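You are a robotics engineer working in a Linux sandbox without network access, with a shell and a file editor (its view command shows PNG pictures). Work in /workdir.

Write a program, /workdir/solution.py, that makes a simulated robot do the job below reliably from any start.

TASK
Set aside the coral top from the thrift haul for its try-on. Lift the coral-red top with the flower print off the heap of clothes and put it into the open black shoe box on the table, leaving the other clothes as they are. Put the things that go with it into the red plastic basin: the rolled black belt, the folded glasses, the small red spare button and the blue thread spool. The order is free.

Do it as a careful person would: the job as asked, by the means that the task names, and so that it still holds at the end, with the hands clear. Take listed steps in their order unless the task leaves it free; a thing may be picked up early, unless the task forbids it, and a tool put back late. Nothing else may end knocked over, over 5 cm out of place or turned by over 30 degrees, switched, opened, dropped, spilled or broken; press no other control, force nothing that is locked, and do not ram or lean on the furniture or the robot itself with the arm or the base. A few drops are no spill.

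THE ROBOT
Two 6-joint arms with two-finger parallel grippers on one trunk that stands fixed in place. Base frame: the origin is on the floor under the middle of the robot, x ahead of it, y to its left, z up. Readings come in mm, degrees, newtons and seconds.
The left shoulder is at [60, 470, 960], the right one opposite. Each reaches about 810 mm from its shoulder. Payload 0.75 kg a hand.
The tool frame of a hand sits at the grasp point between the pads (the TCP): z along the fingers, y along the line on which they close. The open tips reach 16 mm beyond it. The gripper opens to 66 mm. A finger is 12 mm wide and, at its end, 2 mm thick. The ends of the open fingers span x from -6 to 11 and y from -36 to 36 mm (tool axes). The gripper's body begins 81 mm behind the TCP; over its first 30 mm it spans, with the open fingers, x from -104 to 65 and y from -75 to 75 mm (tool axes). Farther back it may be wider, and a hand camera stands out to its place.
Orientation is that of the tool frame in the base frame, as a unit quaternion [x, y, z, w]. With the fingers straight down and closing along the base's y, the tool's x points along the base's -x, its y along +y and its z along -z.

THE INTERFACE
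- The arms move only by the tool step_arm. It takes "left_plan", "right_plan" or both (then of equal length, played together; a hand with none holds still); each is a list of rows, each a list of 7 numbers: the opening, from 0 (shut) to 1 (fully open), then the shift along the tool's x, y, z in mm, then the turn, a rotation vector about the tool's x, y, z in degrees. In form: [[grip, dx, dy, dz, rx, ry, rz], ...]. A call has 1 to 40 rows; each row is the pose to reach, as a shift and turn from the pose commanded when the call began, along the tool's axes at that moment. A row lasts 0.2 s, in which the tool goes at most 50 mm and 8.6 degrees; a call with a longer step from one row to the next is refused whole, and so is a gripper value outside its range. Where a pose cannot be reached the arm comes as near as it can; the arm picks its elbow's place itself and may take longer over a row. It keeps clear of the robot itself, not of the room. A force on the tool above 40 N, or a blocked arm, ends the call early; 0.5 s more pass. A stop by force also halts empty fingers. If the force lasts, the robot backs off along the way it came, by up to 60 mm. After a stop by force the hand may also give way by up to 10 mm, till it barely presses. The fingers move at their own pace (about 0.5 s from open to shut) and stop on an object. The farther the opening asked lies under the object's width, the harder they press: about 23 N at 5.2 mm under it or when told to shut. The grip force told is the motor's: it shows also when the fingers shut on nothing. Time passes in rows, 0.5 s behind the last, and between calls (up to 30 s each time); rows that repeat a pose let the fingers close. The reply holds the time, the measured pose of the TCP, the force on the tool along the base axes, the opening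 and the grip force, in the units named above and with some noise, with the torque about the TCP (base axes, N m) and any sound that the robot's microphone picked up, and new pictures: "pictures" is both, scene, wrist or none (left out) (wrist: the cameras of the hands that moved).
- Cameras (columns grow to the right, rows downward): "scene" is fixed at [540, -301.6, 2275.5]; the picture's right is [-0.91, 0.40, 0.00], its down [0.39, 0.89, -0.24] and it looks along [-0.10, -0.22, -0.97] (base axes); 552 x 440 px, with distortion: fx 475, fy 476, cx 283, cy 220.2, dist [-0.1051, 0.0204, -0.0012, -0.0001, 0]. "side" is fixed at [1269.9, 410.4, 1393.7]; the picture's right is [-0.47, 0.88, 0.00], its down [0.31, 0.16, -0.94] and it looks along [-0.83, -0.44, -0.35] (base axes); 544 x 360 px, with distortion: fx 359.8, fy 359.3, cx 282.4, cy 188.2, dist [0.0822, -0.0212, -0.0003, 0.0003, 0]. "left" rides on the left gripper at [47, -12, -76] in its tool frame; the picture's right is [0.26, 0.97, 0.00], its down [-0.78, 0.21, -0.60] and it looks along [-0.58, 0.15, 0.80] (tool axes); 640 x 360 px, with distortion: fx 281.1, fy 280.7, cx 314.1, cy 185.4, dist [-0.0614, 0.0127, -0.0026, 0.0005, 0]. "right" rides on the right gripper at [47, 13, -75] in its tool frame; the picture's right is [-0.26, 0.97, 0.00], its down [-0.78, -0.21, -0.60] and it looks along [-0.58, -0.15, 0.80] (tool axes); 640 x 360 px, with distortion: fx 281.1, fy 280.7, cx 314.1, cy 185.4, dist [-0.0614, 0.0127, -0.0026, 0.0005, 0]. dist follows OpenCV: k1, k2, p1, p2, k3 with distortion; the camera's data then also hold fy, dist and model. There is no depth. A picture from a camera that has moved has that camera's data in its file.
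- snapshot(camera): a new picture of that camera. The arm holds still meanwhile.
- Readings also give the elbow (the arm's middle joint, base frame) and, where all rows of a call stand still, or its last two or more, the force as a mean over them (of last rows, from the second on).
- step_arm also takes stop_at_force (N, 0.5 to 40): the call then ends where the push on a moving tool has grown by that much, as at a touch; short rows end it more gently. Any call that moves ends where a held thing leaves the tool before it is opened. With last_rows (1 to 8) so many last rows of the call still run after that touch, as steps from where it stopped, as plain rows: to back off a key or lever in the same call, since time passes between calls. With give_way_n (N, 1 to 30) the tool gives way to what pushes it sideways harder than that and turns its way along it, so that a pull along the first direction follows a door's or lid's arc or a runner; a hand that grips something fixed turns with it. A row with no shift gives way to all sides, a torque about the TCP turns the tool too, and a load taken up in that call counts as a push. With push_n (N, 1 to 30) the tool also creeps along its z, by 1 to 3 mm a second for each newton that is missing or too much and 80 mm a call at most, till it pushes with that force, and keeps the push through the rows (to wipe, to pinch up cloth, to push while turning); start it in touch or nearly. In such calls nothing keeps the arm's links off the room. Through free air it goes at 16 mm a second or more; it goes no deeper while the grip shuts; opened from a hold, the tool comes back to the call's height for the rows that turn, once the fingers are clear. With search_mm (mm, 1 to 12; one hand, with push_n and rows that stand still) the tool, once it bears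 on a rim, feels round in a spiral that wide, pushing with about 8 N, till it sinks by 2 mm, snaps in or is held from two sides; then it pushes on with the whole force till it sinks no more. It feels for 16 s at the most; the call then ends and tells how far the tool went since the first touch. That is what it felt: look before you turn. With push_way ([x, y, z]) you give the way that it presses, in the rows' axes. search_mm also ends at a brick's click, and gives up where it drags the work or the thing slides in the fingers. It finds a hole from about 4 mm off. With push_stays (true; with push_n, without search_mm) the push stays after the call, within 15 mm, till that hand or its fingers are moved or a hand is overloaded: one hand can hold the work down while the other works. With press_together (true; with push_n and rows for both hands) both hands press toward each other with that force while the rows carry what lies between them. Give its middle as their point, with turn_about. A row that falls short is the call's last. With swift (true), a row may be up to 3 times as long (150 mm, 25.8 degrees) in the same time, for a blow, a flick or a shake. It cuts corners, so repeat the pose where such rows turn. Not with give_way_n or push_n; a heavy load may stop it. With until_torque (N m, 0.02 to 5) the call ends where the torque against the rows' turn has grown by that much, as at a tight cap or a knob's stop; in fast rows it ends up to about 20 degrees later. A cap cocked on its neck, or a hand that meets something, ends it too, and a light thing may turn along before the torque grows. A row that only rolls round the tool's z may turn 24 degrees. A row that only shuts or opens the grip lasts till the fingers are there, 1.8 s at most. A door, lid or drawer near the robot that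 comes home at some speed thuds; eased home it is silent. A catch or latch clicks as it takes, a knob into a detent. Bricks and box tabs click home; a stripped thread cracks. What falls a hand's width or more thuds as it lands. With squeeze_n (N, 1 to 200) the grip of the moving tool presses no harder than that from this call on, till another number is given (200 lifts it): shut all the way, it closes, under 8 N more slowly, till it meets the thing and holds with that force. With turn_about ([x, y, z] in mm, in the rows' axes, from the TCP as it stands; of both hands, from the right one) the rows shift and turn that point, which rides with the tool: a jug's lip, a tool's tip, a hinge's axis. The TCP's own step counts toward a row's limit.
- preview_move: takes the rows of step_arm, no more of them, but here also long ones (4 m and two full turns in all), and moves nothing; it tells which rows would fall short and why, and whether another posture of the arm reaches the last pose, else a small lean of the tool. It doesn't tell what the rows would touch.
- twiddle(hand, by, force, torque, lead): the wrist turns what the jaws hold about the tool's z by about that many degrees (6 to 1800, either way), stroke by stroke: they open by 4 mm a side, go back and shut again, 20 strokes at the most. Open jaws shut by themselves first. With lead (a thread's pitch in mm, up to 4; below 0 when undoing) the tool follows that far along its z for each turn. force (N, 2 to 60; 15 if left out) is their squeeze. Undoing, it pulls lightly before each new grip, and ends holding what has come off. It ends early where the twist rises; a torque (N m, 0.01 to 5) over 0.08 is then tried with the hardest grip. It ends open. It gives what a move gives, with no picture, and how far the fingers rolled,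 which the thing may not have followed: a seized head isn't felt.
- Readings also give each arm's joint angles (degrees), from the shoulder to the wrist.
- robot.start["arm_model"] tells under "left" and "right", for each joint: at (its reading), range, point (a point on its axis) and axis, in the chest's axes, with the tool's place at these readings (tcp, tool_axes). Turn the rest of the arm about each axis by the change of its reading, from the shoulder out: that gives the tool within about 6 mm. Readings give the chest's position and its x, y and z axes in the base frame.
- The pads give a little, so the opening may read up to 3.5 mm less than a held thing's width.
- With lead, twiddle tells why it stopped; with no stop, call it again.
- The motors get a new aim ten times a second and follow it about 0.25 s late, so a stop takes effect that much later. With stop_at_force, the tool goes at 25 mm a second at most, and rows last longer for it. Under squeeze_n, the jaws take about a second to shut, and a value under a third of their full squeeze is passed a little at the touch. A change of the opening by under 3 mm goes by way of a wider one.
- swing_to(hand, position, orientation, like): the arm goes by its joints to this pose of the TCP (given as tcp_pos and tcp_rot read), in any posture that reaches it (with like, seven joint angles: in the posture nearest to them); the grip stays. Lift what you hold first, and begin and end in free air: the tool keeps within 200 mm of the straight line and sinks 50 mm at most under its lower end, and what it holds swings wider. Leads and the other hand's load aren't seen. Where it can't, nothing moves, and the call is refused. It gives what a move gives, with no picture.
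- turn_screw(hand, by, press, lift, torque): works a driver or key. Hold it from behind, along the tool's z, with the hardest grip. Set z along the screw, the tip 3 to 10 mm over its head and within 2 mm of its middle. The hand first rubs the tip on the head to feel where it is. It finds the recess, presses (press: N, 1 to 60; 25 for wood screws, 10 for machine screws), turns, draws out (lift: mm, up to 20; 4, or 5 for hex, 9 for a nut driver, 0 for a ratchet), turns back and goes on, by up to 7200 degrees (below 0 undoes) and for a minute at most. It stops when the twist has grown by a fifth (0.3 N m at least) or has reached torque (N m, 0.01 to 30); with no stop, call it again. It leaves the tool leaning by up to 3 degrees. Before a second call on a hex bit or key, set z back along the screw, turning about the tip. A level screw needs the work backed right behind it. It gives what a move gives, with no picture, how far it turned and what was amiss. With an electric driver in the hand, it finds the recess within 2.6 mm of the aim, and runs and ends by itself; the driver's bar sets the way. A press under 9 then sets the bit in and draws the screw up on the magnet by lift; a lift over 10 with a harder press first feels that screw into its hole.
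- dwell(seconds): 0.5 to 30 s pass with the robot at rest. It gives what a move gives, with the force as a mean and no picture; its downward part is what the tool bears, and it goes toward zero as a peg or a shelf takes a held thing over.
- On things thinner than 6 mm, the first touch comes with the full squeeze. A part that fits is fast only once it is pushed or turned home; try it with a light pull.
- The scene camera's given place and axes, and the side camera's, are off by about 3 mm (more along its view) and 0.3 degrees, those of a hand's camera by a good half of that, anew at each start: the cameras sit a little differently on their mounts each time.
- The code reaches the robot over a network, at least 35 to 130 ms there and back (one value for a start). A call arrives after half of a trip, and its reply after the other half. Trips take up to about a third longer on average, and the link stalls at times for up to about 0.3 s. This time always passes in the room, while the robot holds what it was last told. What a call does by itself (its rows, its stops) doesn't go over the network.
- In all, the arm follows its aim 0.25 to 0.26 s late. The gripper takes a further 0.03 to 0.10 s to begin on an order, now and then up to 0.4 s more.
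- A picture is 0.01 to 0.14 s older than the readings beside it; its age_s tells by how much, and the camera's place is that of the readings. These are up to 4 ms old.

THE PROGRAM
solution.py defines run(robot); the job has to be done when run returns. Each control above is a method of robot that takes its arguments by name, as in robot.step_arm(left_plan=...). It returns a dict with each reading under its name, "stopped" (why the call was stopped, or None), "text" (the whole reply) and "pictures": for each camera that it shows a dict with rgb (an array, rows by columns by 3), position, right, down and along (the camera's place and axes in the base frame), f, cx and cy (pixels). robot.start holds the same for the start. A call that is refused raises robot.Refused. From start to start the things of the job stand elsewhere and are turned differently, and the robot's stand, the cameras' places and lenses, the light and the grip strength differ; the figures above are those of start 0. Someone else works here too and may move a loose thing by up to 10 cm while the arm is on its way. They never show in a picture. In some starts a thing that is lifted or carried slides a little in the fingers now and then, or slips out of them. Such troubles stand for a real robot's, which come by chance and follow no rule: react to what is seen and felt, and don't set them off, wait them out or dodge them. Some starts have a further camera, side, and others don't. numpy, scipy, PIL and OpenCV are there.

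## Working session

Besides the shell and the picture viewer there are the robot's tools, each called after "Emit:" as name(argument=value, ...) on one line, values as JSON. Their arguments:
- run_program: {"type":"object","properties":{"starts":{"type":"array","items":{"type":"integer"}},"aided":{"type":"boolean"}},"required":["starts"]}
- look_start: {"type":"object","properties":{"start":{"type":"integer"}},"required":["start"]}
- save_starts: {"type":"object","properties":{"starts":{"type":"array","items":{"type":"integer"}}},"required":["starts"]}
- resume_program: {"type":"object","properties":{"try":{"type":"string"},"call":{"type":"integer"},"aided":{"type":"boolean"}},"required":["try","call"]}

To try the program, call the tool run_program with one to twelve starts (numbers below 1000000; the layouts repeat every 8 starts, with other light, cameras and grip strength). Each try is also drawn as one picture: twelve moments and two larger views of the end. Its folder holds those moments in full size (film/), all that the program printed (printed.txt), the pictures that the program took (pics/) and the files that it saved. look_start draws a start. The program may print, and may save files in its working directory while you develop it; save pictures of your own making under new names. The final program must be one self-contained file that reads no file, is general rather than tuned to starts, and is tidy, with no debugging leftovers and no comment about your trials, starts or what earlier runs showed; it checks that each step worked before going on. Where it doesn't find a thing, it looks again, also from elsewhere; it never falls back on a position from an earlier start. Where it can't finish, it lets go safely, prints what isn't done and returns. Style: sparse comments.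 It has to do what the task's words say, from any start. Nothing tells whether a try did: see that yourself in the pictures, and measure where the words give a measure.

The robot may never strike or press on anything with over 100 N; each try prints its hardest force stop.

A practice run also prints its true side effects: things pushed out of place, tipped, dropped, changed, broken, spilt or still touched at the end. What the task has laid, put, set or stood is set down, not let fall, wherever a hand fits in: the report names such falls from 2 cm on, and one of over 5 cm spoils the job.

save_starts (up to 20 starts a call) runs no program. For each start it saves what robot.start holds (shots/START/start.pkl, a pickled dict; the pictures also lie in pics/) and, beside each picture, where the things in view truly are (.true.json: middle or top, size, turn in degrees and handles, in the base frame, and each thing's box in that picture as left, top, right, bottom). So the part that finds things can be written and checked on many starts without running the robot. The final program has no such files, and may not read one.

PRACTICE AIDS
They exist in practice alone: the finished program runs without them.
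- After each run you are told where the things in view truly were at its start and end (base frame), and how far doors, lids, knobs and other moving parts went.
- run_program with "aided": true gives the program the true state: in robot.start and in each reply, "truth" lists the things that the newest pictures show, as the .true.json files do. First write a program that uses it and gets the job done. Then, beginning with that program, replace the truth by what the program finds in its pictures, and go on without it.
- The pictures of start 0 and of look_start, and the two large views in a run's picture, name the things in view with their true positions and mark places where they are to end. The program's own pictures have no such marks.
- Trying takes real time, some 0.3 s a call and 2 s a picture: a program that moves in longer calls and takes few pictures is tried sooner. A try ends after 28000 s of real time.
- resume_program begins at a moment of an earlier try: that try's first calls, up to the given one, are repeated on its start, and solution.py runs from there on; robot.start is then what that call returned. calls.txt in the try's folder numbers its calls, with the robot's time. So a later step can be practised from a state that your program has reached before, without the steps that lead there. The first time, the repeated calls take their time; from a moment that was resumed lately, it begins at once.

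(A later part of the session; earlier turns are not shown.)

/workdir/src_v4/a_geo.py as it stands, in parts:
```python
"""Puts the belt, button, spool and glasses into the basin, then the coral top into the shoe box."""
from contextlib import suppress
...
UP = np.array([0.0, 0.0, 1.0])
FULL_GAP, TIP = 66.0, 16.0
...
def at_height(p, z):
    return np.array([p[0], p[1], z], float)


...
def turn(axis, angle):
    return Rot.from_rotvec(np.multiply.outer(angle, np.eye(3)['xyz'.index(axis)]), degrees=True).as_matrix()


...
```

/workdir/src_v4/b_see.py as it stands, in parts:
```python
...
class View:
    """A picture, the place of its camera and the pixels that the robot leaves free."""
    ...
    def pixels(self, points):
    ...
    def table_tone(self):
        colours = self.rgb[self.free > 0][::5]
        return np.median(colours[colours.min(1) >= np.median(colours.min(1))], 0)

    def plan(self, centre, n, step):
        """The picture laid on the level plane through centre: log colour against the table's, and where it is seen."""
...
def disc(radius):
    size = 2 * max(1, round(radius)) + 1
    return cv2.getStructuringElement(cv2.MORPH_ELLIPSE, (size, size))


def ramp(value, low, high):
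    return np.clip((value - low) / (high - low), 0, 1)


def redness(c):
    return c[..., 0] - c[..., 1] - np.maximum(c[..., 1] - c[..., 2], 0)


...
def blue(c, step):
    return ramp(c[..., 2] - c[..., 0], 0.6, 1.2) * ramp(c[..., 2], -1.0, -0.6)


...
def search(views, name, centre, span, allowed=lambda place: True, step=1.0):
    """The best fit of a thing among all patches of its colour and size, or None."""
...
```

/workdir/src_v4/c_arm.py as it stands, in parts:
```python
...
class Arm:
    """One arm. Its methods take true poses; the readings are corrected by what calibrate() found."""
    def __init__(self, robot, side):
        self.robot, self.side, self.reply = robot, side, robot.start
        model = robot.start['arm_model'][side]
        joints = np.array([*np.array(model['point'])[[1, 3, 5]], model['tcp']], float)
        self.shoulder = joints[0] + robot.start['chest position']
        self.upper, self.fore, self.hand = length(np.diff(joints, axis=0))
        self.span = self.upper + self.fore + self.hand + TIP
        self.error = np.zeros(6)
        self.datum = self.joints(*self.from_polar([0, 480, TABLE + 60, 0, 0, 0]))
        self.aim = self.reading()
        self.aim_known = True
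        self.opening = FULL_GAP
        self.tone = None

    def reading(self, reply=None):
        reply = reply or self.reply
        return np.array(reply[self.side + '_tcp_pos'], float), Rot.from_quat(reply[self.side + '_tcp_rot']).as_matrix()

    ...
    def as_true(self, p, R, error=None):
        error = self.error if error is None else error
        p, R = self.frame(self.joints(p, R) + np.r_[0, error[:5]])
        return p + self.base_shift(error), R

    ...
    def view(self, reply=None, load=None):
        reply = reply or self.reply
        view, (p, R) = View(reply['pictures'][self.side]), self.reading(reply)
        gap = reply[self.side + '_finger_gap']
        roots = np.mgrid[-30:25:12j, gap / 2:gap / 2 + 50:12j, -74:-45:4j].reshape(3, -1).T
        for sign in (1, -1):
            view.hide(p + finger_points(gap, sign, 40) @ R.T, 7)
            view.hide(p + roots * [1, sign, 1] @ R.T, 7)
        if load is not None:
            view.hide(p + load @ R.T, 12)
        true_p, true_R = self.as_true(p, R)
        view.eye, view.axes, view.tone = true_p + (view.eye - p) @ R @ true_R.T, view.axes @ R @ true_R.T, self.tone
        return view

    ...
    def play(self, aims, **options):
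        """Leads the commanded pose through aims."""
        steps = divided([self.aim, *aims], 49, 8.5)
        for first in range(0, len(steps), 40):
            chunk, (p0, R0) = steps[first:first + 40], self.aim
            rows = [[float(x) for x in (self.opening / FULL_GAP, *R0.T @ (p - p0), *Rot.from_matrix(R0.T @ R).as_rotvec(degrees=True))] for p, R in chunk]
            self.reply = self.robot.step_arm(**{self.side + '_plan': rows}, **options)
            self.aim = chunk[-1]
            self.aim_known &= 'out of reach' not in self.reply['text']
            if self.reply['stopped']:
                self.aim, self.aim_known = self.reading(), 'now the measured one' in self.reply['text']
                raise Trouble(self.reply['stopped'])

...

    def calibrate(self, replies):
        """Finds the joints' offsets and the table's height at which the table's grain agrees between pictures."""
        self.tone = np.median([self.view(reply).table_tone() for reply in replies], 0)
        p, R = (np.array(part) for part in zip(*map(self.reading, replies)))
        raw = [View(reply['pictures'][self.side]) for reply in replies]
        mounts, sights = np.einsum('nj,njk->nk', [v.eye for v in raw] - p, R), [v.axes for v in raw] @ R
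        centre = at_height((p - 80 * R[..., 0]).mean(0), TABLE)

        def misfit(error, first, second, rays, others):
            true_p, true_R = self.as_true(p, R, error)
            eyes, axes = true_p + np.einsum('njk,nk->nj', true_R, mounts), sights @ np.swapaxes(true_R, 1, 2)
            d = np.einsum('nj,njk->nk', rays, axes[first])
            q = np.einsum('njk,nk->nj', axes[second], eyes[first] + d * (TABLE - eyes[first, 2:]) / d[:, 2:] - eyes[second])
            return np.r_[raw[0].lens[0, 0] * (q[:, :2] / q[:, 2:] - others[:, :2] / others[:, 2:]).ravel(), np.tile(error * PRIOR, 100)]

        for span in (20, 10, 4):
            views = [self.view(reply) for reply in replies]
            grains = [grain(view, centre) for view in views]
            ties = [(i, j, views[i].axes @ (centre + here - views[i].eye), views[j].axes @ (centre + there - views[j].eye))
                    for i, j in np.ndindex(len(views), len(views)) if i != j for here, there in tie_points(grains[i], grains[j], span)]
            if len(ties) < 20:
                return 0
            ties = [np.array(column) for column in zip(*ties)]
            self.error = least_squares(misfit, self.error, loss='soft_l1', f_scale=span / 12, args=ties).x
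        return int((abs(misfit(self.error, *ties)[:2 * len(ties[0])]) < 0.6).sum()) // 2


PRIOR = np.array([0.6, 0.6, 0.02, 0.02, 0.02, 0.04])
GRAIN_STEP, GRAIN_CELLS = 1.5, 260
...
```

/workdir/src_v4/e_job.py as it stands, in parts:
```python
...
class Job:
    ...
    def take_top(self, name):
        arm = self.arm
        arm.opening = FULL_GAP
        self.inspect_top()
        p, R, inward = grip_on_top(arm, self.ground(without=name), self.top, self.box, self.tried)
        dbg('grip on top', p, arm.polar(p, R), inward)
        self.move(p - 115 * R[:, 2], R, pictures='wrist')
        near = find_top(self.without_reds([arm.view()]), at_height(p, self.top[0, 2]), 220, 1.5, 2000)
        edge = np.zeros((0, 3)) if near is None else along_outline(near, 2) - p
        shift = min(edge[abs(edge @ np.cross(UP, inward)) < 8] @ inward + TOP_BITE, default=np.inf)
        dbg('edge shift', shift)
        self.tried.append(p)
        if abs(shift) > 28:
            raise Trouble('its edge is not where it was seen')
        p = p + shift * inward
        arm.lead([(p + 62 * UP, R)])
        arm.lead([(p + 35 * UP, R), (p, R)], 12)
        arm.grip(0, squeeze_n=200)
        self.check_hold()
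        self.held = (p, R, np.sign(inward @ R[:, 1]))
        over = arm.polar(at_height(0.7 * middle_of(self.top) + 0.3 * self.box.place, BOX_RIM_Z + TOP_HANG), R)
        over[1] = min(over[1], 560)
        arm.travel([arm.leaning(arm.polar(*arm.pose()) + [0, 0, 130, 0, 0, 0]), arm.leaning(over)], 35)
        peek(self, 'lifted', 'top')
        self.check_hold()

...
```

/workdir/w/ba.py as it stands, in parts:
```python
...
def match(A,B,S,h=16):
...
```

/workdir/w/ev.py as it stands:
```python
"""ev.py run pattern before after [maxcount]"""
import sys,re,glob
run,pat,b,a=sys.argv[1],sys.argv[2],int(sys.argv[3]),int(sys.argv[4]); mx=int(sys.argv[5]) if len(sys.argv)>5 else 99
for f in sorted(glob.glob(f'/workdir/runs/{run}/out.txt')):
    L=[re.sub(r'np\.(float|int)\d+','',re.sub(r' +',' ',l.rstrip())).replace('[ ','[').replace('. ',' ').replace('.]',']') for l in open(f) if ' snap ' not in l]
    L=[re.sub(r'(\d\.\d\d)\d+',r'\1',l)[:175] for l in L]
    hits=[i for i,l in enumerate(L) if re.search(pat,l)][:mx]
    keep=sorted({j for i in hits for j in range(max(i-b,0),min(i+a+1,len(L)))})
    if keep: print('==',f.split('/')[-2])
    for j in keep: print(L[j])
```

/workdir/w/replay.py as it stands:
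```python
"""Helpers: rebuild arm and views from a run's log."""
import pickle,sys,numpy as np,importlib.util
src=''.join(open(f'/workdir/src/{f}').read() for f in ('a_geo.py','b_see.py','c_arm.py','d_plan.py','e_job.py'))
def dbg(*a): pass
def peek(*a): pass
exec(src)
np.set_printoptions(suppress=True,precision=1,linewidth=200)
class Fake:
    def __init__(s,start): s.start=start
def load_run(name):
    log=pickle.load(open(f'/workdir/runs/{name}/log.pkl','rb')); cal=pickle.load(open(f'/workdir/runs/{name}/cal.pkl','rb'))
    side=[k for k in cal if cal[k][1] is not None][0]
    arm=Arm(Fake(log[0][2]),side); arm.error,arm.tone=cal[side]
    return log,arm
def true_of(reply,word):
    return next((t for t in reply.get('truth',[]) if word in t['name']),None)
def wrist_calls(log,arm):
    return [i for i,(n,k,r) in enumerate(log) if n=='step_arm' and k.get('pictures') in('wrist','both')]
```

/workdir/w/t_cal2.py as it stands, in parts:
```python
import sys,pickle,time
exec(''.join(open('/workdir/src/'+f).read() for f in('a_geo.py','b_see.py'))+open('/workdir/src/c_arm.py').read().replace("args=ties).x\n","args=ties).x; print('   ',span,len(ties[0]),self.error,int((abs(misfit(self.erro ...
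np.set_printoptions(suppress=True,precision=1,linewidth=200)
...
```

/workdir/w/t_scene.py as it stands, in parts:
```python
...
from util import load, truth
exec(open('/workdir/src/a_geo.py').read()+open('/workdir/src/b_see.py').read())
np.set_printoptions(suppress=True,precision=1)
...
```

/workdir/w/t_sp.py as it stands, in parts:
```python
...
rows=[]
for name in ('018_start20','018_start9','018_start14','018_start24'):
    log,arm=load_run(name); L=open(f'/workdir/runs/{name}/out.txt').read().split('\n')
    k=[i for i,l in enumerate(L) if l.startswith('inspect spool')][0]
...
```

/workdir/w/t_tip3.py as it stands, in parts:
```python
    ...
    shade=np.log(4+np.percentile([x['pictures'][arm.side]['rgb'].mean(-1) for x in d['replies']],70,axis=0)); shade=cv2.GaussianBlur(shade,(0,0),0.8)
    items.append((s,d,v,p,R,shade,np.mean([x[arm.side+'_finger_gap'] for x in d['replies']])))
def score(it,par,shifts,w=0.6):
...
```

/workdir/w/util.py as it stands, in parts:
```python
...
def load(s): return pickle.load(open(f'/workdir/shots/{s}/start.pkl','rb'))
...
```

View /workdir/w/sp.png

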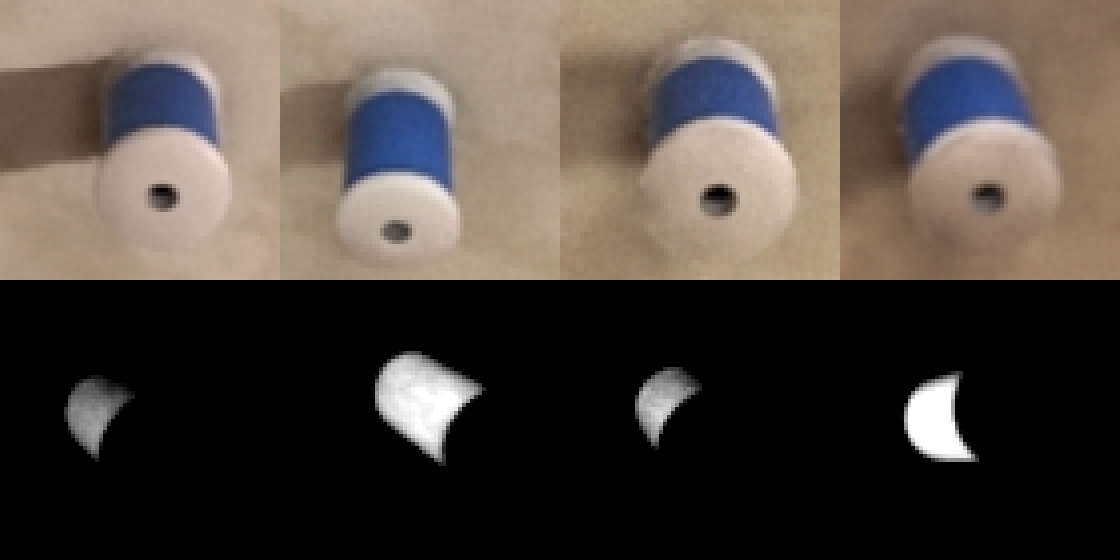

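```bash
cd /workdir && cat > w/t_sp2.py <<'EOF'
import sys,glob,os,re; sys.path.insert(0,'/workdir/w')
from replay import *
data=pickle.load(open('/workdir/w/surveys.pkl','rb'))
for s,d in data.items():
    arm=Arm(Fake(d['start']),d['side']); arm.error=d['error']
    arm.tone=np.median([arm.view(r).table_tone() for r in d['replies']],0)
    T={t['name']:t for r in d['replies'] for t in r.get('truth',[])}
    th,ot,bt=[],[],[]
    for r in d['replies']:
        v=arm.view(r); c=np.array(T['thread spool']['centre'],float)
        col,seen=v.plan(at_height(c,782),30,1.0); m=(col[...,2]-col[...,1]>0.3)&(seen>0); m=cv2.erode(m.astype(np.uint8),disc(2))>0
        th.append(col[m])
        c=np.array(T['rolled belt']['centre'],float); col,seen=v.plan(at_height(c,782),65,1.0); ot.append(cv2.GaussianBlur(col,(0,0),1.5)[seen>0])
        c=np.array(T['button']['centre'],float); col,seen=v.plan(at_height(c,763),20,1.0); m=cv2.erode(((redness(col)>0.25)&(seen>0)).astype(np.uint8),disc(3))>0; bt.append(redness(col)[m])
    th,ot,bt=np.vstack(th),np.vstack(ot),np.hstack(bt); ot=ot[ot[:,2]>-1.0]
    P=lambda x,q: '/'.join(f'{y:.2f}' for y in np.percentile(x,q))
    print(s,'thread b-g',P(th[:,2]-th[:,1],[5,50]),'b-r',P(th[:,2]-th[:,0],[5,50]),'b',P(th[:,2],[5,50]),'| belt area b-g',P(ot[:,2]-ot[:,1],[95,99]),'b-r',P(ot[:,2]-ot[:,0],[95,99]),'| button',P(bt,[5,50]))
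EOF
python3 w/t_sp2.py
```

```text
0 thread b-g 0.59/0.76 b-r 0.90/1.31 b -0.27/0.02 | belt area b-g 0.04/0.09 b-r 0.06/0.13 | button 0.64/1.09
3 thread b-g 0.58/0.67 b-r 0.95/1.17 b -0.45/-0.23 | belt area b-g 0.00/0.01 b-r 0.02/0.03 | button 1.09/1.38
5 thread b-g 0.58/0.69 b-r 0.91/1.18 b -0.39/-0.03 | belt area b-g 0.01/0.03 b-r 0.02/0.03 | button 1.02/1.30
7 thread b-g 0.55/0.72 b-r 0.88/1.25 b -0.43/0.03 | belt area b-g 0.04/0.10 b-r 0.06/0.14 | button 0.80/1.19
1 thread b-g 0.59/0.72 b-r 0.91/1.25 b -0.48/-0.18 | belt area b-g 0.04/0.15 b-r 0.06/0.29 | button 0.88/1.20
2 thread b-g 0.56/0.68 b-r 0.89/1.17 b -0.29/-0.03 | belt area b-g 0.04/0.04 b-r 0.07/0.09 | button 0.80/0.99
4 thread b-g 0.57/0.69 b-r 0.89/1.21 b -0.39/-0.12 | belt area b-g 0.00/0.06 b-r 0.02/0.10 | button 0.44/0.96
6 thread b-g 0.52/0.65 b-r 0.83/1.10 b -0.78/-0.49 | belt area b-g 0.01/0.02 b-r 0.02/0.03 | button 0.87/1.17
16 thread b-g 0.57/0.70 b-r 0.95/1.30 b 0.10/0.34 | belt area b-g 0.06/0.12 b-r 0.11/0.18 | button 0.79/1.17
8 thread b-g 0.57/0.67 b-r 0.95/1.22 b -0.11/0.17 | belt area b-g 0.04/0.10 b-r 0.08/0.15 | button 0.82/1.11
10 thread b-g 0.60/0.70 b-r 0.95/1.21 b -0.36/-0.03 | belt area b-g 0.01/0.02 b-r 0.03/0.04 | button 0.91/1.17
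11 thread b-g 0.56/0.70 b-r 0.88/1.23 b -0.31/-0.11 | belt area b-g 0.02/0.03 b-r 0.04/0.05 | button 1.01/1.35
13 thread b-g 0.53/0.64 b-r 0.84/1.13 b -0.16/0.15 | belt area b-g 0.01/0.11 b-r 0.01/0.14 | button 0.83/1.28
14 thread b-g 0.56/0.68 b-r 0.88/1.15 b -0.66/-0.39 | belt area b-g 0.01/0.02 b-r 0.02/0.03 | button 0.46/1.00
15 thread b-g 0.56/0.67 b-r 0.90/1.17 b -0.35/0.03 | belt area b-g 0.03/0.09 b-r 0.05/0.12 | button 0.79/1.12
20 thread b-g 0.50/0.59 b-r 0.78/1.00 b -0.80/-0.48 | belt area b-g 0.02/0.11 b-r 0.04/0.22 | button 0.95/1.22
24 thread b-g 0.55/0.77 b-r 0.82/1.35 b -0.16/0.15 | belt area b-g 0.04/0.14 b-r 0.07/0.21 | button 0.51/1.00
9 thread b-g 0.56/0.66 b-r 0.91/1.16 b -0.48/-0.15 | belt area b-g 0.02/0.12 b-r 0.03/0.20 | button 0.76/1.07
```

```bash
cd /workdir && grep -n 'PEEK.*top' -B1 runs/018_start9/out.txt | grep snap; python3 - <<'EOF'
import sys; sys.path.insert(0,'/workdir/w')
from replay import *
import re
log,arm=load_run('018_start9'); L=open('/workdir/runs/018_start9/out.txt').read().split('\n')
k=[i for i,l in enumerate(L) if l.startswith('grip on top')][0]
print('\n'.join(l[:130] for l in L[k:k+24]))
n0=int(re.match(r'  #(\d+)',L[k+1]).group(1))
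ims=[]
for i in range(n0,n0+22):
    r=log[i][2]
    for c,pic in (r.get('pictures') or {}).items():
        im=pic['rgb']
        if c=='scene':
            v=View(pic); uv=v.pixels(np.array([460,200,850.])).astype(int); im=cv2.resize(im[max(uv[1]-90,0):uv[1]+90,uv[0]-160:uv[0]+160],(640,360))
        im=im.copy(); cv2.putText(im,str(i),(5,25),0,0.8,(0,255,0),2); ims.append(cv2.resize(im,(512,288)))
ims=ims[:9]
cv2.imwrite('/workdir/w/t9.png',np.vstack([np.hstack(ims[i:i+3]) for i in (0,3,6)])[...,::-1])
EOF
```

```text
336-  #211 snap left
341-  #214 snap left
344-  #216 snap left
348-  #219 snap left
grip on top [ 423.  -128.9  828. ] [-58.8 700.3 828.  -13.  -37.8 -18.9] [ 1.   0.2 -0. ]
  #206 n12 t398 p=412,-52,915 miss=5.1,4.4,-1.2 lag=-1,-0,-2 F=3,-5,6 g=66.0/0  
edge shift -0.23336338560469372
  #207 n8 t400 p=423,-125,885 miss=0.4,4.4,-5.4 lag=0,5,-9 F=-19,26,-0 g=66.0/0  
  #208 n7 t402 p=427,-132,848 miss=4.7,-3.1,20.3 lag=6,-2,22 F=4,-4,15 g=66.0/0 SLOW 92 
  #209 n1 t404 p=423,-134,843 miss= lag=2,-4,17 F=2,-4,13 g=3.9/23 SLOW 140 
  #210 n17 t408 p=439,64,1191 miss=-6.6,0.0,0.6 lag=2,-7,-27 F=-4,1,-13 g=4.0/12 SLOW 160 
  #211 snap left
   PEEK lifted top:[441, 47, 993] yNone tNone zNone
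  #212 snap scene
box still [ 0.5 -2.3  0. ] 0.41317716 2.0
  #213 n15 t412 p=470,330,1191 miss=-2.2,-1.1,1.3 lag=4,-6,-10 F=22,-8,15 g=4.0/12 SLOW 92 
  #214 snap left
   PEEK over top:[469, 293, 988] yNone tNone zNone box:[441, 333, 820] y-91.0 t1 z[760.0, 881.0]
  #215 n22 t417 p=435,332,838 miss=1.0,-0.3,4.3 lag=4,0,7 F=4,-1,9 g=4.0/12 SLOW 36 
  #216 snap left
   PEEK down top:[464, 315, 810] yNone tNone zNone box:[441, 332, 820] y-91.0 t1 z[760.0, 880.0]
  #217 n1 t418 p=433,331,837 miss= lag=2,-0,6 F=2,-1,6 g=45.0/0  
  #218 n8 t421 p=429,332,965 miss=-3.9,0.9,-1.4 lag=-4,2,-13 F=-1,1,-9 g=45.4/0 SLOW 41 
  #219 snap left
   PEEK left top:[465, 318, 812] yNone tNone zNone box:[441, 333, 820] y-91.0 t1 z[760.0, 881.0]
  #220 n20 t425 p=392,350,1090 miss=-2.9,-1.4,0.4 lag=2,-2,-5 F=9,-4,2 g=66.0/0  
  #221 n11 t428 p=327,693,1058 miss=-0.3,-2.5,-2.2 lag=-0,0,-5 F=12,9,6 g=66.0/0  
  #222 snap scene
```

View /workdir/w/t9.png

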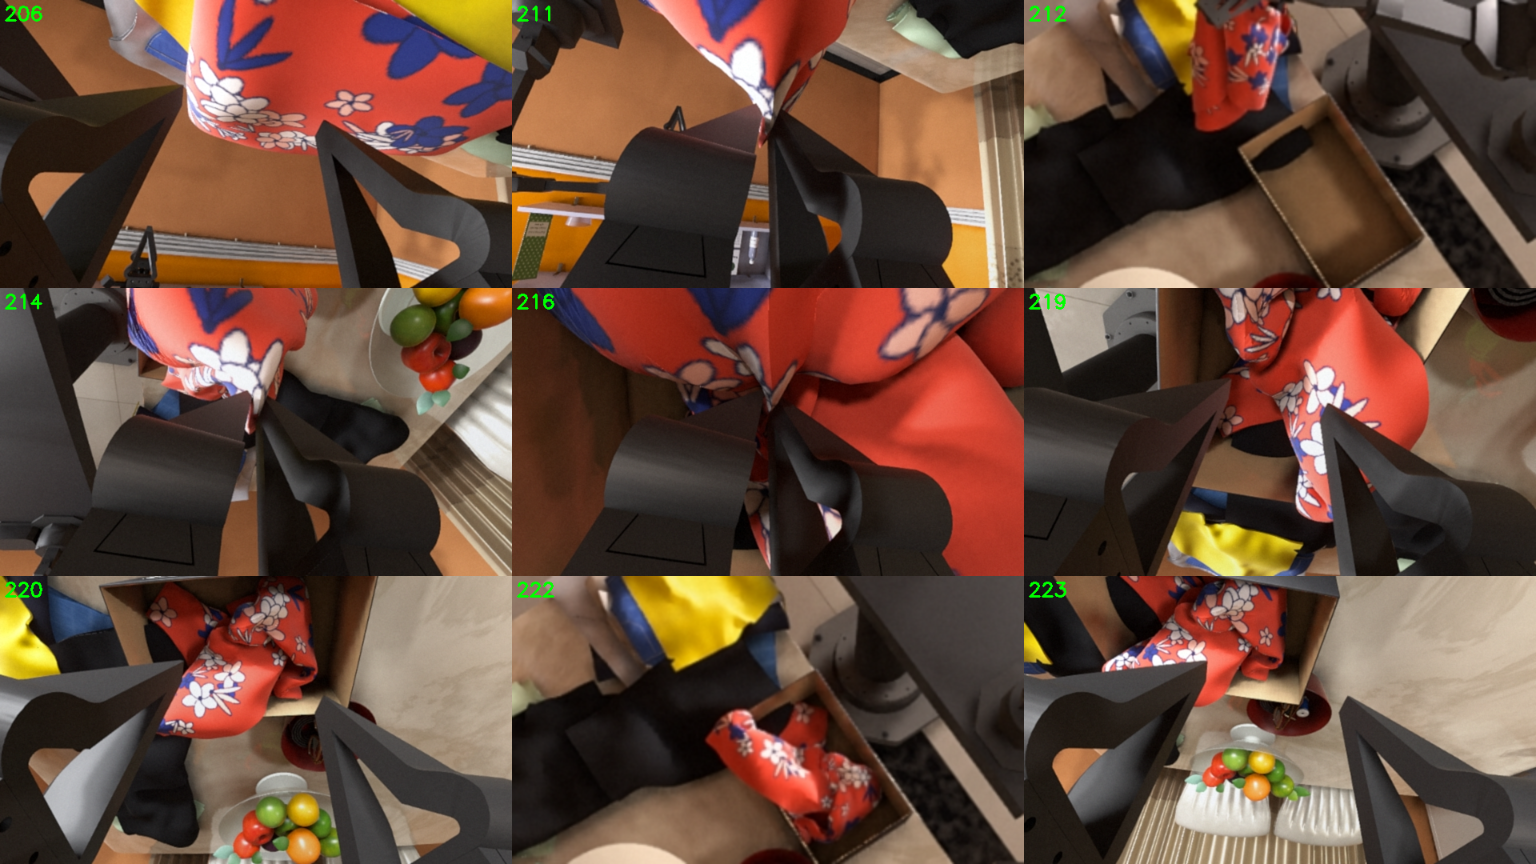

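```bash
cd /workdir && cat > w/t_top.py <<'EOF'
import sys,glob,os,re; sys.path.insert(0,'/workdir/w')
from replay import *
tiles=[]
for d in sorted(glob.glob('/workdir/runs/01[78]_start*')):
    name=os.path.basename(d); L=open(d+'/out.txt').read().split('\n')
    k=[i for i,l in enumerate(L) if 'PEEK over top' in l]
    if not k: continue
    log,arm=load_run(name); out=[name]
    g=[l for l in L if l.startswith('grip on top')][0]; t=[l for l in L if l.startswith('top [')][0]
    e=[i for i,l in enumerate(L) if l.startswith('edge shift')][0]
    out.append('h'+t.split(']')[1].split()[0]+' '+re.sub(r' +',' ',g[12:]).rsplit('[',1)[0]+' miss '+re.search(r'miss=(\S+)',L[e+2]).group(1)+' F'+re.search(r'F=(\S+)',L[e+2]).group(1)+' g'+re.search(r'g=(\S+)',L[e+3]).group(1))
    for tag in ('over','left'):
        i=[i for i,l in enumerate(L) if f'PEEK {tag} top' in l][0]; n=int(re.match(r'  #(\d+)',L[i-1]).group(1))
        r=log[n][2]; top=true_of(r,'coral'); box=true_of(r,'shoe box') or true_of(log[0][2],'shoe box'); B=turn('z',box['yaw']); c=at_height(box['centre'],760)
        p=arm.reading(log[n-1][2])[0]; f=lambda q: ((np.array(q)-c)@B).round().astype(int).tolist()
        if tag=='over': out.append(f"\n     tcp {f(p)} mid {f(top['centre'])} corners {[f(q) for q in top['corners']]}")
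        else: out.append(f"\n     end mid {f(top['centre'])} corners {[f(q) for q in top['corners']]}")
    print(*out)
    sc=[r for n_,k_,r in log[n:] if 'scene' in (r.get('pictures') or {})][0]; v=View(sc['pictures']['scene'])
    gx,gy=np.meshgrid(np.arange(-220,220,1.4),np.arange(-160,160,1.4)); P=c+120*UP+np.stack([gx,gy,0*gx],-1)@B.T
    im=cv2.remap(sc['pictures']['scene']['rgb'],v.pixels(P).astype(np.float32),None,cv2.INTER_CUBIC); cv2.putText(im,name,(5,15),0,0.5,(0,255,0),1); tiles.append(im)
while len(tiles)%4: tiles.append(tiles[0]*0)
cv2.imwrite('/workdir/w/boxes.png',np.vstack([np.hstack(tiles[i:i+4]) for i in range(0,len(tiles),4)])[...,::-1])
print(top.keys())
EOF
python3 w/t_top.py
```

```text
017_start0 h874.0 [ -7.8 -1016.3 832. ] [-97.1 550.6 832. 0. -0. -27.6]  miss -0.2,-1.6,9.5 F-1,-8,19 g1,-0,3 
     tcp [8, -22, 432] mid [8, -23, 300] corners [[-66, 28, 240], [-86, -66, 393], [86, -71, 194], [72, 27, 309]] 
     end mid [18, -9, 48] corners [[95, 64, 55], [-112, 89, 7], [-42, -91, 43], [95, -74, 43]]
017_start16 h874.0 [ -7.1 -1012.3 832. ] [-97.1 546.4 832. 0. -0. -28.7]  miss 2.0,-1.7,11.2 F0,-5,18 g-0,0,5 
     tcp [10, 4, 429] mid [29, 5, 308] corners [[-62, 80, 237], [-78, -23, 398], [113, -45, 205], [77, 90, 218]] 
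     end mid [34, 15, 48] corners [[97, 91, 31], [-76, 79, 76], [-81, -11, 7], [103, -48, 65]]
017_start2 h878.0 [ 357.9 -127.8 836. ] [-63.5 667.9 836. -8.6 -28.7 -16.7]  miss 3.1,-3.4,15.2 F1,-1,11 g2,-2,8 
     tcp [5, -25, 430] mid [8, -20, 300] corners [[-70, 40, 257], [-142, -4, 298], [112, -73, 352], [111, -41, 330]] 
     end mid [16, -9, 42] corners [[-83, 88, 49], [-71, -87, 17], [98, -65, 17], [129, 34, 45]]
017_start8 h874.0 [ 0.7 -1018.8 832. ] [-96.2 552. 832. 0. -0. -29.4]  miss 1.6,-3.9,14.4 F0,-3,19 g-2,-3,10 
     tcp [11, 21, 427] mid [17, 24, 304] corners [[60, 104, 209], [-82, 88, 250], [-81, -15, 400], [105, -8, 194]] 
     end mid [13, 16, 39] corners [[78, 90, 32], [-107, 84, 24], [-92, -84, 22], [101, -57, 45]]
018_start10 h874.0 [ 371.2 -182.1 832. ] [-64.5 722.5 832. -11.2 -43.6 -14.4]  miss 4.3,-4.2,19.8 F-14,21,15 g0,-6,18 
     tcp [11, 20, 430] mid [36, 15, 240] corners [[-25, 115, 196], [-64, -38, 346], [160, -64, 115], [178, 97, 121]] 
     end mid [11, -13, 40] corners [[126, 81, 60], [-79, 89, 43], [-112, -59, 45], [142, -91, 10]]
018_start13 h878.0 [ -14. -1011.3 836. ] [-97.8 546.4 836. 0. -0. -29.1]  miss -0.2,-1.1,8.6 F-0,-3,12 g-2,1,0 
     tcp [4, 28, 434] mid [31, 37, 231] corners [[161, 109, 104], [-78, 84, 220], [-91, 4, 174], [132, -66, 117]] 
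     end mid [39, 20, 61] corners [[98, 143, 108], [-114, 48, 7], [-54, -84, 44], [119, -62, 41]]
018_start14 h878.0 [ 411.4 -127. 836. ] [-59.5 692.6 836. -11.8 -38.2 -17.2]  miss 2.8,-2.0,16.5 F2,-1,13 g1,-3,11 
     tcp [2, 26, 428] mid [-20, 34, 305] corners [[2, 124, 209], [-143, 76, 274], [-93, -31, 202], [83, 14, 373]] 
     end mid [-21, -2, 45] corners [[35, 90, 41], [-150, 85, 14], [-85, -90, 36], [89, -44, 62]]
018_start15 h874.0 [ 19.4 -1031. 832. ] [-94.1 562.6 832. 0. -0. -30.6]  miss 1.9,-0.7,11.8 F1,-1,18 g0,1,5 
     tcp [10, 19, 429] mid [22, 26, 305] corners [[72, 103, 215], [-81, 106, 253], [-73, -14, 409], [108, -17, 393]] 
     end mid [26, -3, 45] corners [[-64, 79, 23], [-92, -64, 13], [97, -88, 81], [99, 82, 39]]
018_start24 h874.0 [ -6.4 -1024.2 832. ] [-96.8 558.2 832. 0. -0. -27.2]  miss 0.5,-0.5,11.4 F-2,-6,18 g0,1,5 
     tcp [4, 26, 431] mid [11, 32, 309] corners [[53, 120, 219], [-96, 95, 254], [-87, -14, 399], [100, 5, 399]] 
     end mid [20, 11, 44] corners [[100, 75, 57], [-93, 83, 44], [-96, -62, 26], [99, -67, 66]]
018_start9 h870.0 [ 423. -128.9 828. ] [-58.8 700.3 828. -13. -37.8 -18.9]  miss 4.7,-3.1,20.3 F4,-4,15 g2,-4,17 
     tcp [6, 22, 430] mid [40, 29, 228] corners [[148, 142, 95], [-49, 114, 198], [-41, -49, 182], [163, -57, 116]] 
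     end mid [15, 24, 52] corners [[156, 139, 99], [-94, 89, 55], [-84, -85, 7], [151, -46, 31]]
dict_keys(['name', 'centre', 'corners', 'top_z', 'own_corners', 'lies_open', 'neck'])
```

View /workdir/w/boxes.png

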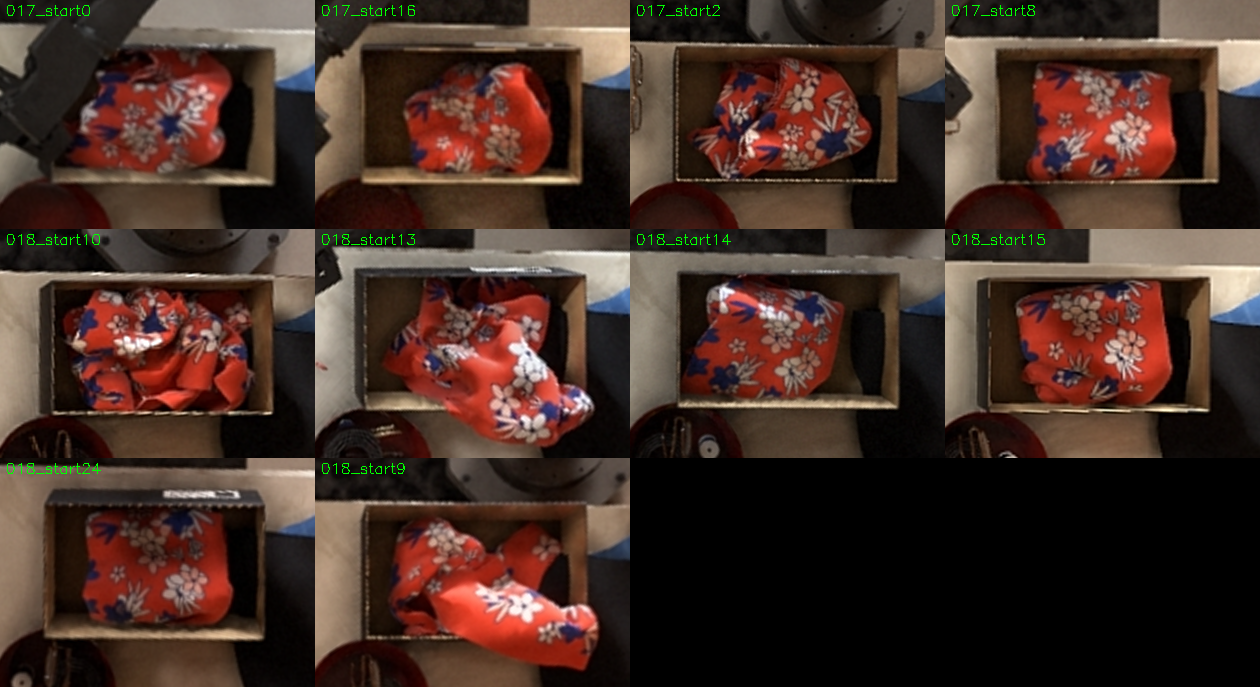

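```bash
cd /workdir && for d in runs/017_start{0,16,2,8} runs/018_start{14,15,24,9,10,13}; do echo "$(basename $d) $(grep -m1 -A4 '^edge shift' $d/out.txt | grep -o 'shift -\?[0-9.]\{3\}\| g=[0-9./]*\|p=[0-9,-]*' | tr '\n' ' ') $(grep '^boxed' $d/out.txt | head -2| tr '\n' ' ') cal $(grep -m1 '^cal' $d/out.txt | awk '{print $NF}')"; done; python3 w/ev.py '018_start13' '^boxed' 6 0
```

```text
017_start0 shift -9.1 p=-14,-1008,887  g=66.0/0 p=-16,-1013,841  g=65.5/0 p=-19,-1011,836  g=13.3/22 p=138,-960,1184  g=8.5/10  boxed True [[], [144]]  cal -0.3]
017_start16 shift -5.9 p=-10,-1007,891  g=66.0/0 p=-10,-1011,843  g=65.8/0 p=-15,-1009,839  g=13.4/32 p=136,-957,1182  g=10.8/24  boxed True [[], [90]]  cal 0.9]
017_start2 shift -0.3 p=359,-127,897  g=66.1/0 p=361,-131,851  g=66.1/0 p=357,-131,845  g=12.6/30 p=396,22,1190  g=11.8/28  boxed True [[117], [207]]  cal 2.9]
017_start8 shift -10. p=-7,-1012,892  g=66.0/0 p=-6,-1017,846  g=65.7/0 p=-14,-1016,843  g=13.2/32 p=143,-964,1185  g=10.8/25  boxed True [[], [180]]  cal 6.4]
018_start14 shift 3.3 p=417,-123,896  g=66.0/0 p=417,-128,852  g=65.9/0 p=412,-131,848  g=12.7/29 p=443,64,1189  g=10.7/23  boxed True [[], []]  cal 3.2]
018_start15 shift -13. p=10,-1020,886  g=65.7/1 p=10,-1024,844  g=65.3/0 p=5,-1022,839  g=15.3/22 p=157,-969,1184  g=12.9/16  boxed True [[], []]  cal 2.6]
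018_start24 shift -10. p=-14,-1014,886  g=65.9/0 p=-15,-1019,843  g=65.8/0 p=-19,-1017,839  g=13.1/32 p=141,-959,1187  g=10.9/25  boxed True [[], []]  cal -0.2]
018_start9 shift -0.2 p=423,-125,885  g=66.0/0 p=427,-132,848  g=66.0/0 p=423,-134,843  g=3.9/23 p=439,64,1191  g=4.0/12  boxed True [[1539], [1359]] boxed True [[1413], [1386]]  cal 4.9]
018_start10 shift 13. p=384,-178,892  g=65.6/0 p=389,-184,852  g=65.3/0 p=386,-185,846  g=4.2/17 p=396,24,1188  g=4.2/16  boxed True [[], []]  cal 3.2]
018_start13 shift -1.3 p=-15,-1009,892  g=65.9/0 p=-15,-1012,845  g=65.5/0 p=-18,-1009,838  g=7.0/13 p=135,-955,1184  g=4.1/14  boxed True [[459, 126, 459], [342, 261]]  cal -7.4]
== 018_start13
 #372 n8 t703 p=312,-698,955 miss=0.1,1.3,-7.3 lag=-1,1,-16 F=5,-3,-7 g=44.8/0 SLOW 25
 PEEK left top:[321, -753, 821] yNone tNone zNone box:[335, -712, 820] y-136.0 t1 z[760.0, 880.0]
 #374 n24 t708 p=284,-674,1085 miss=1.7,-0.5,-4.8 lag=4,-2,-9 F=10,-8,5 g=65.9/0
 #375 n11 t711 p=404,-401,1058 miss=0.6,-0.9,-2.5 lag=-2,-2,-2 F=-13,-4,-5 g=65.9/0
box still [0.7 -0.6 0 ] 0.27 1.79
box anew [-0.5 -0.9 0 ] 0.29 1.78
boxed True [[459, 126, 459], [342, 261]]
```

```bash
cd /workdir && cat > w/t_top2.py <<'EOF'
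import sys,glob,os,re; sys.path.insert(0,'/workdir/w')
from replay import *
tiles=[]
for name in '017_start0 017_start16 017_start8 018_start15 018_start24 018_start13 017_start2 018_start14 018_start9 018_start10'.split():
    L=open(f'/workdir/runs/{name}/out.txt').read().split('\n'); log,arm=load_run(name)
    e=[i for i,l in enumerate(L) if l.startswith('edge shift')][0]; n=int(re.match(r'  #(\d+)',L[e+2]).group(1))
    top=true_of(log[0][2],'coral'); box=true_of(log[0][2],'shoe box'); B=turn('z',box['yaw']+91); c=at_height(top['centre'],0)
    f=lambda q: ((np.array(q)-c)@B).round().astype(int).tolist()
    p,R=arm.reading(log[n][2]); Rt=arm.as_true(p,R)[1]
    print(name,'tcp',f(p),'outer/inner tips',sorted(f(p+Rt@[2.5,s*33,16]) for s in (1,-1)),'gap',log[n+1][2][arm.side+'_finger_gap'])
    if name in('018_start24','018_start14','018_start10','018_start9'):
        pic=log[n-2][2]['pictures'][arm.side]; v=arm.view(log[n-2][2]); im=pic['rgb'].copy()
        for s in (1,-1):
            for z in (0,20):
                uv=v.pixels(arm.as_true(p,R)[0]+Rt@[2.5,s*33,16-z]); cv2.circle(im,tuple(uv.astype(int).tolist()),4,(0,255,0),-1)
        cv2.putText(im,name,(5,25),0,0.8,(0,255,0),2); tiles.append(im)
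print([f(q) for q in top['corners']],top['top_z'])
cv2.imwrite('/workdir/w/t2.png',np.vstack([np.hstack(tiles[:2]),np.hstack(tiles[2:])])[...,::-1])
EOF
python3 w/t_top2.py
```

```text
017_start0 tcp [-85, 1, 842] outer/inner tips [[-118, -3, 826], [-53, 9, 826]] gap 13.3
017_start16 tcp [-83, 7, 842] outer/inner tips [[-116, 4, 826], [-51, 15, 827]] gap 13.4
017_start8 tcp [-77, -1, 842] outer/inner tips [[-110, -5, 825], [-45, 7, 826]] gap 13.2
018_start15 tcp [-82, 9, 843] outer/inner tips [[-114, 5, 826], [-49, 18, 827]] gap 15.3
018_start24 tcp [-79, -1, 844] outer/inner tips [[-112, -5, 827], [-47, 8, 828]] gap 13.1
018_start13 tcp [-89, 12, 850] outer/inner tips [[-122, 10, 834], [-57, 19, 835]] gap 7.0
017_start2 tcp [-87, 47, 852] outer/inner tips [[-118, 35, 836], [-53, 46, 837]] gap 12.6
018_start14 tcp [-79, 6, 850] outer/inner tips [[-109, -10, 836], [-45, 5, 837]] gap 12.7
018_start9 tcp [-73, -11, 852] outer/inner tips [[-103, -27, 838], [-39, -13, 839]] gap 3.9
018_start10 tcp [-61, -5, 854] outer/inner tips [[-91, -21, 841], [-26, -8, 841]] gap 4.2
[[129, -73, 838], [114, 124, 830], [-120, 95, 840], [-92, -100, 851]] 880.0
```

View /workdir/w/t2.png

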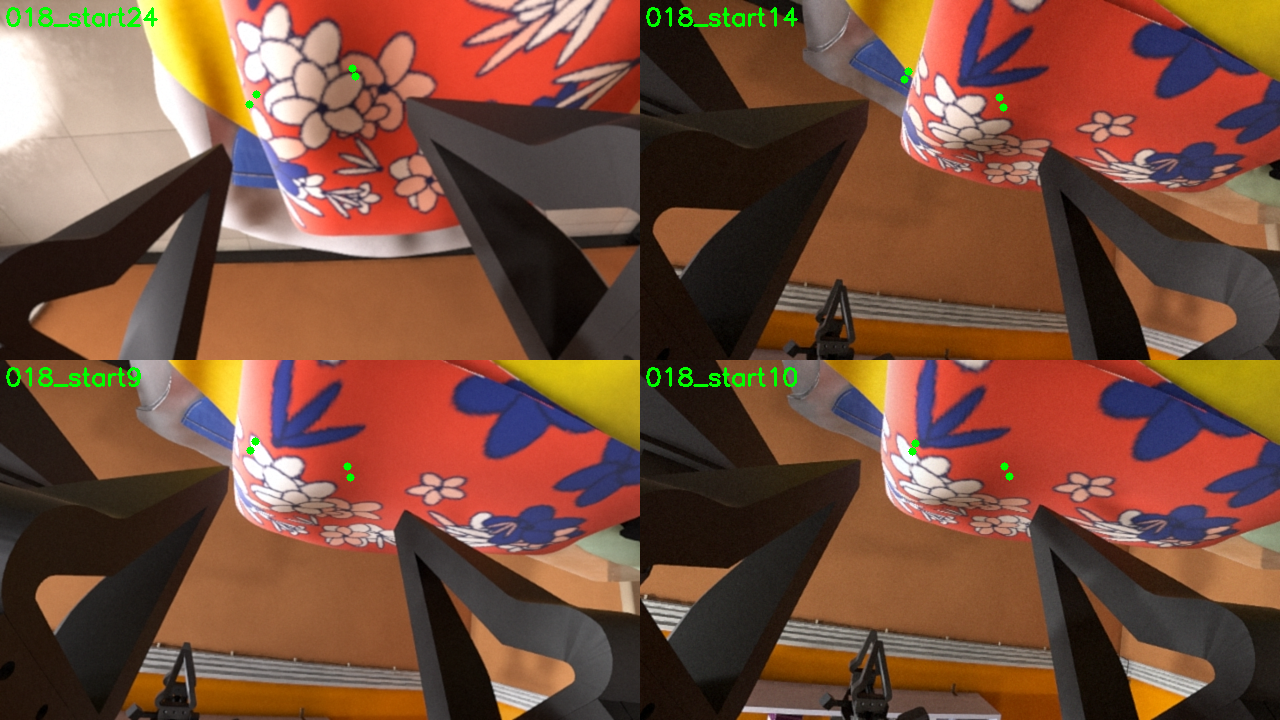

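```bash
cd /workdir && python3 - <<'EOF'
import re
def sub(f,a,b,n=1):
    s=open(f).read(); assert s.count(a)>=1,(f,a); assert n==0 or s.count(a)==n,(f,a,s.count(a)); open(f,'w').write(s.replace(a,b))
f='src/c_arm.py'
sub(f,"        self.error = np.zeros(6)\n","        self.error, self.mount = np.zeros(6), np.zeros(3)\n")
sub(f,"""        gap = reply[self.side + '_finger_gap']
        roots""","""        view.eye, gap = view.eye + R @ self.mount, reply[self.side + '_finger_gap']
        roots""")
sub(f,"""            self.aim_known &= 'out of reach' not in self.reply['text']
            if self.reply['stopped']:
                self.aim, self.aim_known = self.reading(), 'now the measured one' in self.reply['text']
""","""            self.aim_known &= 'out of reach' not in self.reply['text']
            if self.reply['stopped']:
                self.aim, self.aim_known = self.reading(), False
""")
sub(f,"""    def calibrate(self, replies):
        \"\"\"Finds the joints' offsets and the table's height at which the table's grain agrees between pictures.\"\"\"
""","""    def find_mount(self, replies):
        \"\"\"Finds how far the camera sits from its given place, by the outline of the open fingertips in its pictures.\"\"\"
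        view, (p, R) = View(replies[0]['pictures'][self.side]), self.reading(replies[0])
        shade = np.percentile([reply['pictures'][self.side]['rgb'].mean(-1) for reply in replies], 70, axis=0)
        shade = cv2.GaussianBlur(np.log(shade + 4).astype(np.float32), (0, 0), 0.8)
        outline = np.vstack([np.linspace(a, b, 10)[1:-1] for a, b in zip(TIP_OUTLINE, TIP_OUTLINE[1:])]) + [0, FULL_GAP / 2, 0]
        outward, mount = np.repeat([[1, 0.6, 0], [0, 0, 1], [-1, 0, 0]], 8, 0), np.zeros(3)
        for step, width in ((1, 1.2), (0.15, 0.5)):
            mounts = mount + step * np.array(list(product(range(-7, 8), repeat=3))) * [1, 1, 2] @ view.axes @ R
            contrast = 0
            for finger, sign in product((1, -1), repeat=2):
                uv = view.pixels(p + ((outline + sign * width * outward) * [1, finger, 1] - mounts[:, None]) @ R.T)
                contrast = contrast + sign * cv2.remap(shade, uv.astype(np.float32), None, cv2.INTER_LINEAR).mean(1) / 2
            mount = mounts[contrast.argmax()]
        self.mount = mount * (contrast.max() > 0.2)

    def calibrate(self, replies):
        \"\"\"Finds the joints' offsets at which the table's grain agrees between pictures. Returns how many points agree.\"\"\"
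        self.find_mount(replies)
""")
sub(f,"np.einsum('nj,njk->nk', [v.eye for v in raw] - p, R), [","np.einsum('nj,njk->nk', [v.eye for v in raw] - p, R) + self.mount, [")
sub(f,"PRIOR = np.array(","TIP_OUTLINE = np.array([[11.3, 7.2, 2], [8.5, 0, TIP], [-1.5, 0, TIP], [-4.2, 0, 2]])\nPRIOR = np.array(")
f='src/b_see.py'
sub(f,"ramp(c[..., 2] - c[..., 0], 0.6, 1.2) * ramp(c[..., 2], -1.0, -0.6)","ramp(c[..., 2] - c[..., 1], 0.25, 0.5) * ramp(c[..., 2], -1.6, -1.1)")
EOF
cat > w/t_cal.py <<'EOF'
import sys,time; sys.path.insert(0,'/workdir/w')
from replay import *
from multiprocessing import Pool
np.set_printoptions(precision=1)
data=pickle.load(open('/workdir/w/surveys.pkl','rb'))
def one(s):
    cv2.setNumThreads(1)
    d=data[s]; arm=Arm(Fake(d['start']),d['side']); t=time.time(); n=arm.calibrate(d['replies'])
    return f"{s:2d} {d['side'][0]} ties {n} mount {arm.mount} err {arm.error} old {d['error']} touch {[round(x-d['error'][5],1) for x in d['touch']]}"
with Pool(4) as p: print('\n'.join(p.map(one,sorted(data))))
EOF
nproc; python3 w/t_cal.py
```

```text
2
 0 r ties 672 mount [ 0.3 -1.1  0.8] err [ 0.1  0.  -0.9  0.7 -0.1  0.1] old [ 0.2 -0.1 -0.9  0.8 -0.1 -0.3] touch []
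 1 l ties 776 mount [-2.9  0.6  2.4] err [ 0.3  0.3 -1.3  3.3 -0.7  0.4] old [ 0.3 -0.8 -1.2  4.2 -0.7 -4.4] touch [np.float64(-0.3)]
 2 l ties 1810 mount [ 0.2 -0.5 -1.9] err [ 0.1 -0.2  0.3  1.8  5.3  0.4] old [0.1 0.3 0.2 1.3 5.3 2.9] touch []
 3 l ties 2314 mount [-1.7  1.3  1. ] err [-0.2 -0.1  1.6  2.3  3.6  1.2] old [-0.  -0.7  1.7  2.7  3.7 -1.5] touch [np.float64(-0.1), np.float64(-0.9)]
 4 l ties 1211 mount [-2.1  0.4 -0.8] err [ 0.2 -0.   1.2 -0.1 -2.3  1.6] old [ 0.2 -0.2  1.2 -0.1 -2.3  1.1] touch [np.float64(-0.0)]
 5 r ties 865 mount [ 1.7 -1.3 -0.2] err [-0.3  0.3  0.2  0.   2.5  0.8] old [-0.1  0.9  0.1 -0.6  2.6  2.5] touch [np.float64(0.5)]
 6 l ties 1365 mount [-0.4 -1.1  0.3] err [-0.3  0.1  1.5  0.2 -2.5  0.9] old [-0.3 -0.1  1.5  0.4 -2.5  0.6] touch [np.float64(-0.3)]
 7 r ties 622 mount [ 2.6 -0.3 -1.1] err [ 0.1 -0.2  4.2  1.1 -2.1 -0.2] old [ 0.3  0.4  4.1  0.5 -1.9  2.5] touch [np.float64(0.7), np.float64(-0.5)]
 8 r ties 749 mount [ 2.8 -0.7 -3.5] err [ 0.1 -0.1 -0.8  0.7 -0.1  0.8] old [ 0.3  1.7 -0.9 -1.1  0.1  6.4] touch []
 9 l ties 1306 mount [ 2.7 -0.7 -2.5] err [ 0.1  0.3 -1.3  3.4 -0.9 -0.1] old [ 0.1  1.4 -1.4  2.5 -0.8  4.9] touch [np.float64(1.3), np.float64(1.2)]
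10 l ties 1574 mount [ 1.2  1.6 -2.3] err [ 0.2 -0.2  0.3  1.6  5.4  0.4] old [0.2 0.9 0.3 0.6 5.5 3.2] touch [np.float64(-0.5)]
11 l ties 2156 mount [-2.9 -1.5  1.1] err [-0.   0.6  1.6  1.5  3.5  2.5] old [ 0.  -0.3  1.6  2.3  3.5 -0. ] touch [np.float64(0.0)]
13 r ties 919 mount [-4.3  0.4  5.8] err [-0.1  0.6  0.3 -0.   2.5  1.9] old [-0.4 -2.4  0.4  2.8  2.2 -7.4] touch [np.float64(2.9)]
14 l ties 916 mount [ 0.9 -0.4 -1. ] err [-0.2 -0.1  1.4  0.2 -2.8  1.3] old [-0.2  0.3  1.4 -0.1 -2.8  3.2] touch [np.float64(-0.1)]
15 r ties 761 mount [ 2.1 -0.5 -2.2] err [ 0.1 -0.5  4.1  1.3 -2.2 -1.3] old [ 0.2  0.4  4.   0.4 -2.   2.6] touch [np.float64(0.3)]
16 r ties 817 mount [-2.3  1.  -1.4] err [ 0.   0.1 -0.8  0.6  0.2  1. ] old [-0.2 -0.1 -0.8  0.8  0.   0.9] touch []
20 l ties 1547 mount [ 1.1 -1.3  2.8] err [ 0.2 -0.4  1.2  0.  -2.2  0.7] old [ 0.2 -0.9  1.1  0.7 -2.3 -1.3] touch [np.float64(-0.1)]
24 r ties 546 mount [-0.8 -0.2  0.8] err [-0.1  0.2 -1.   0.2 -0.2  0.8] old [-0.1 -0.  -1.   0.5 -0.2 -0.2] touch [np.float64(0.7)]
```

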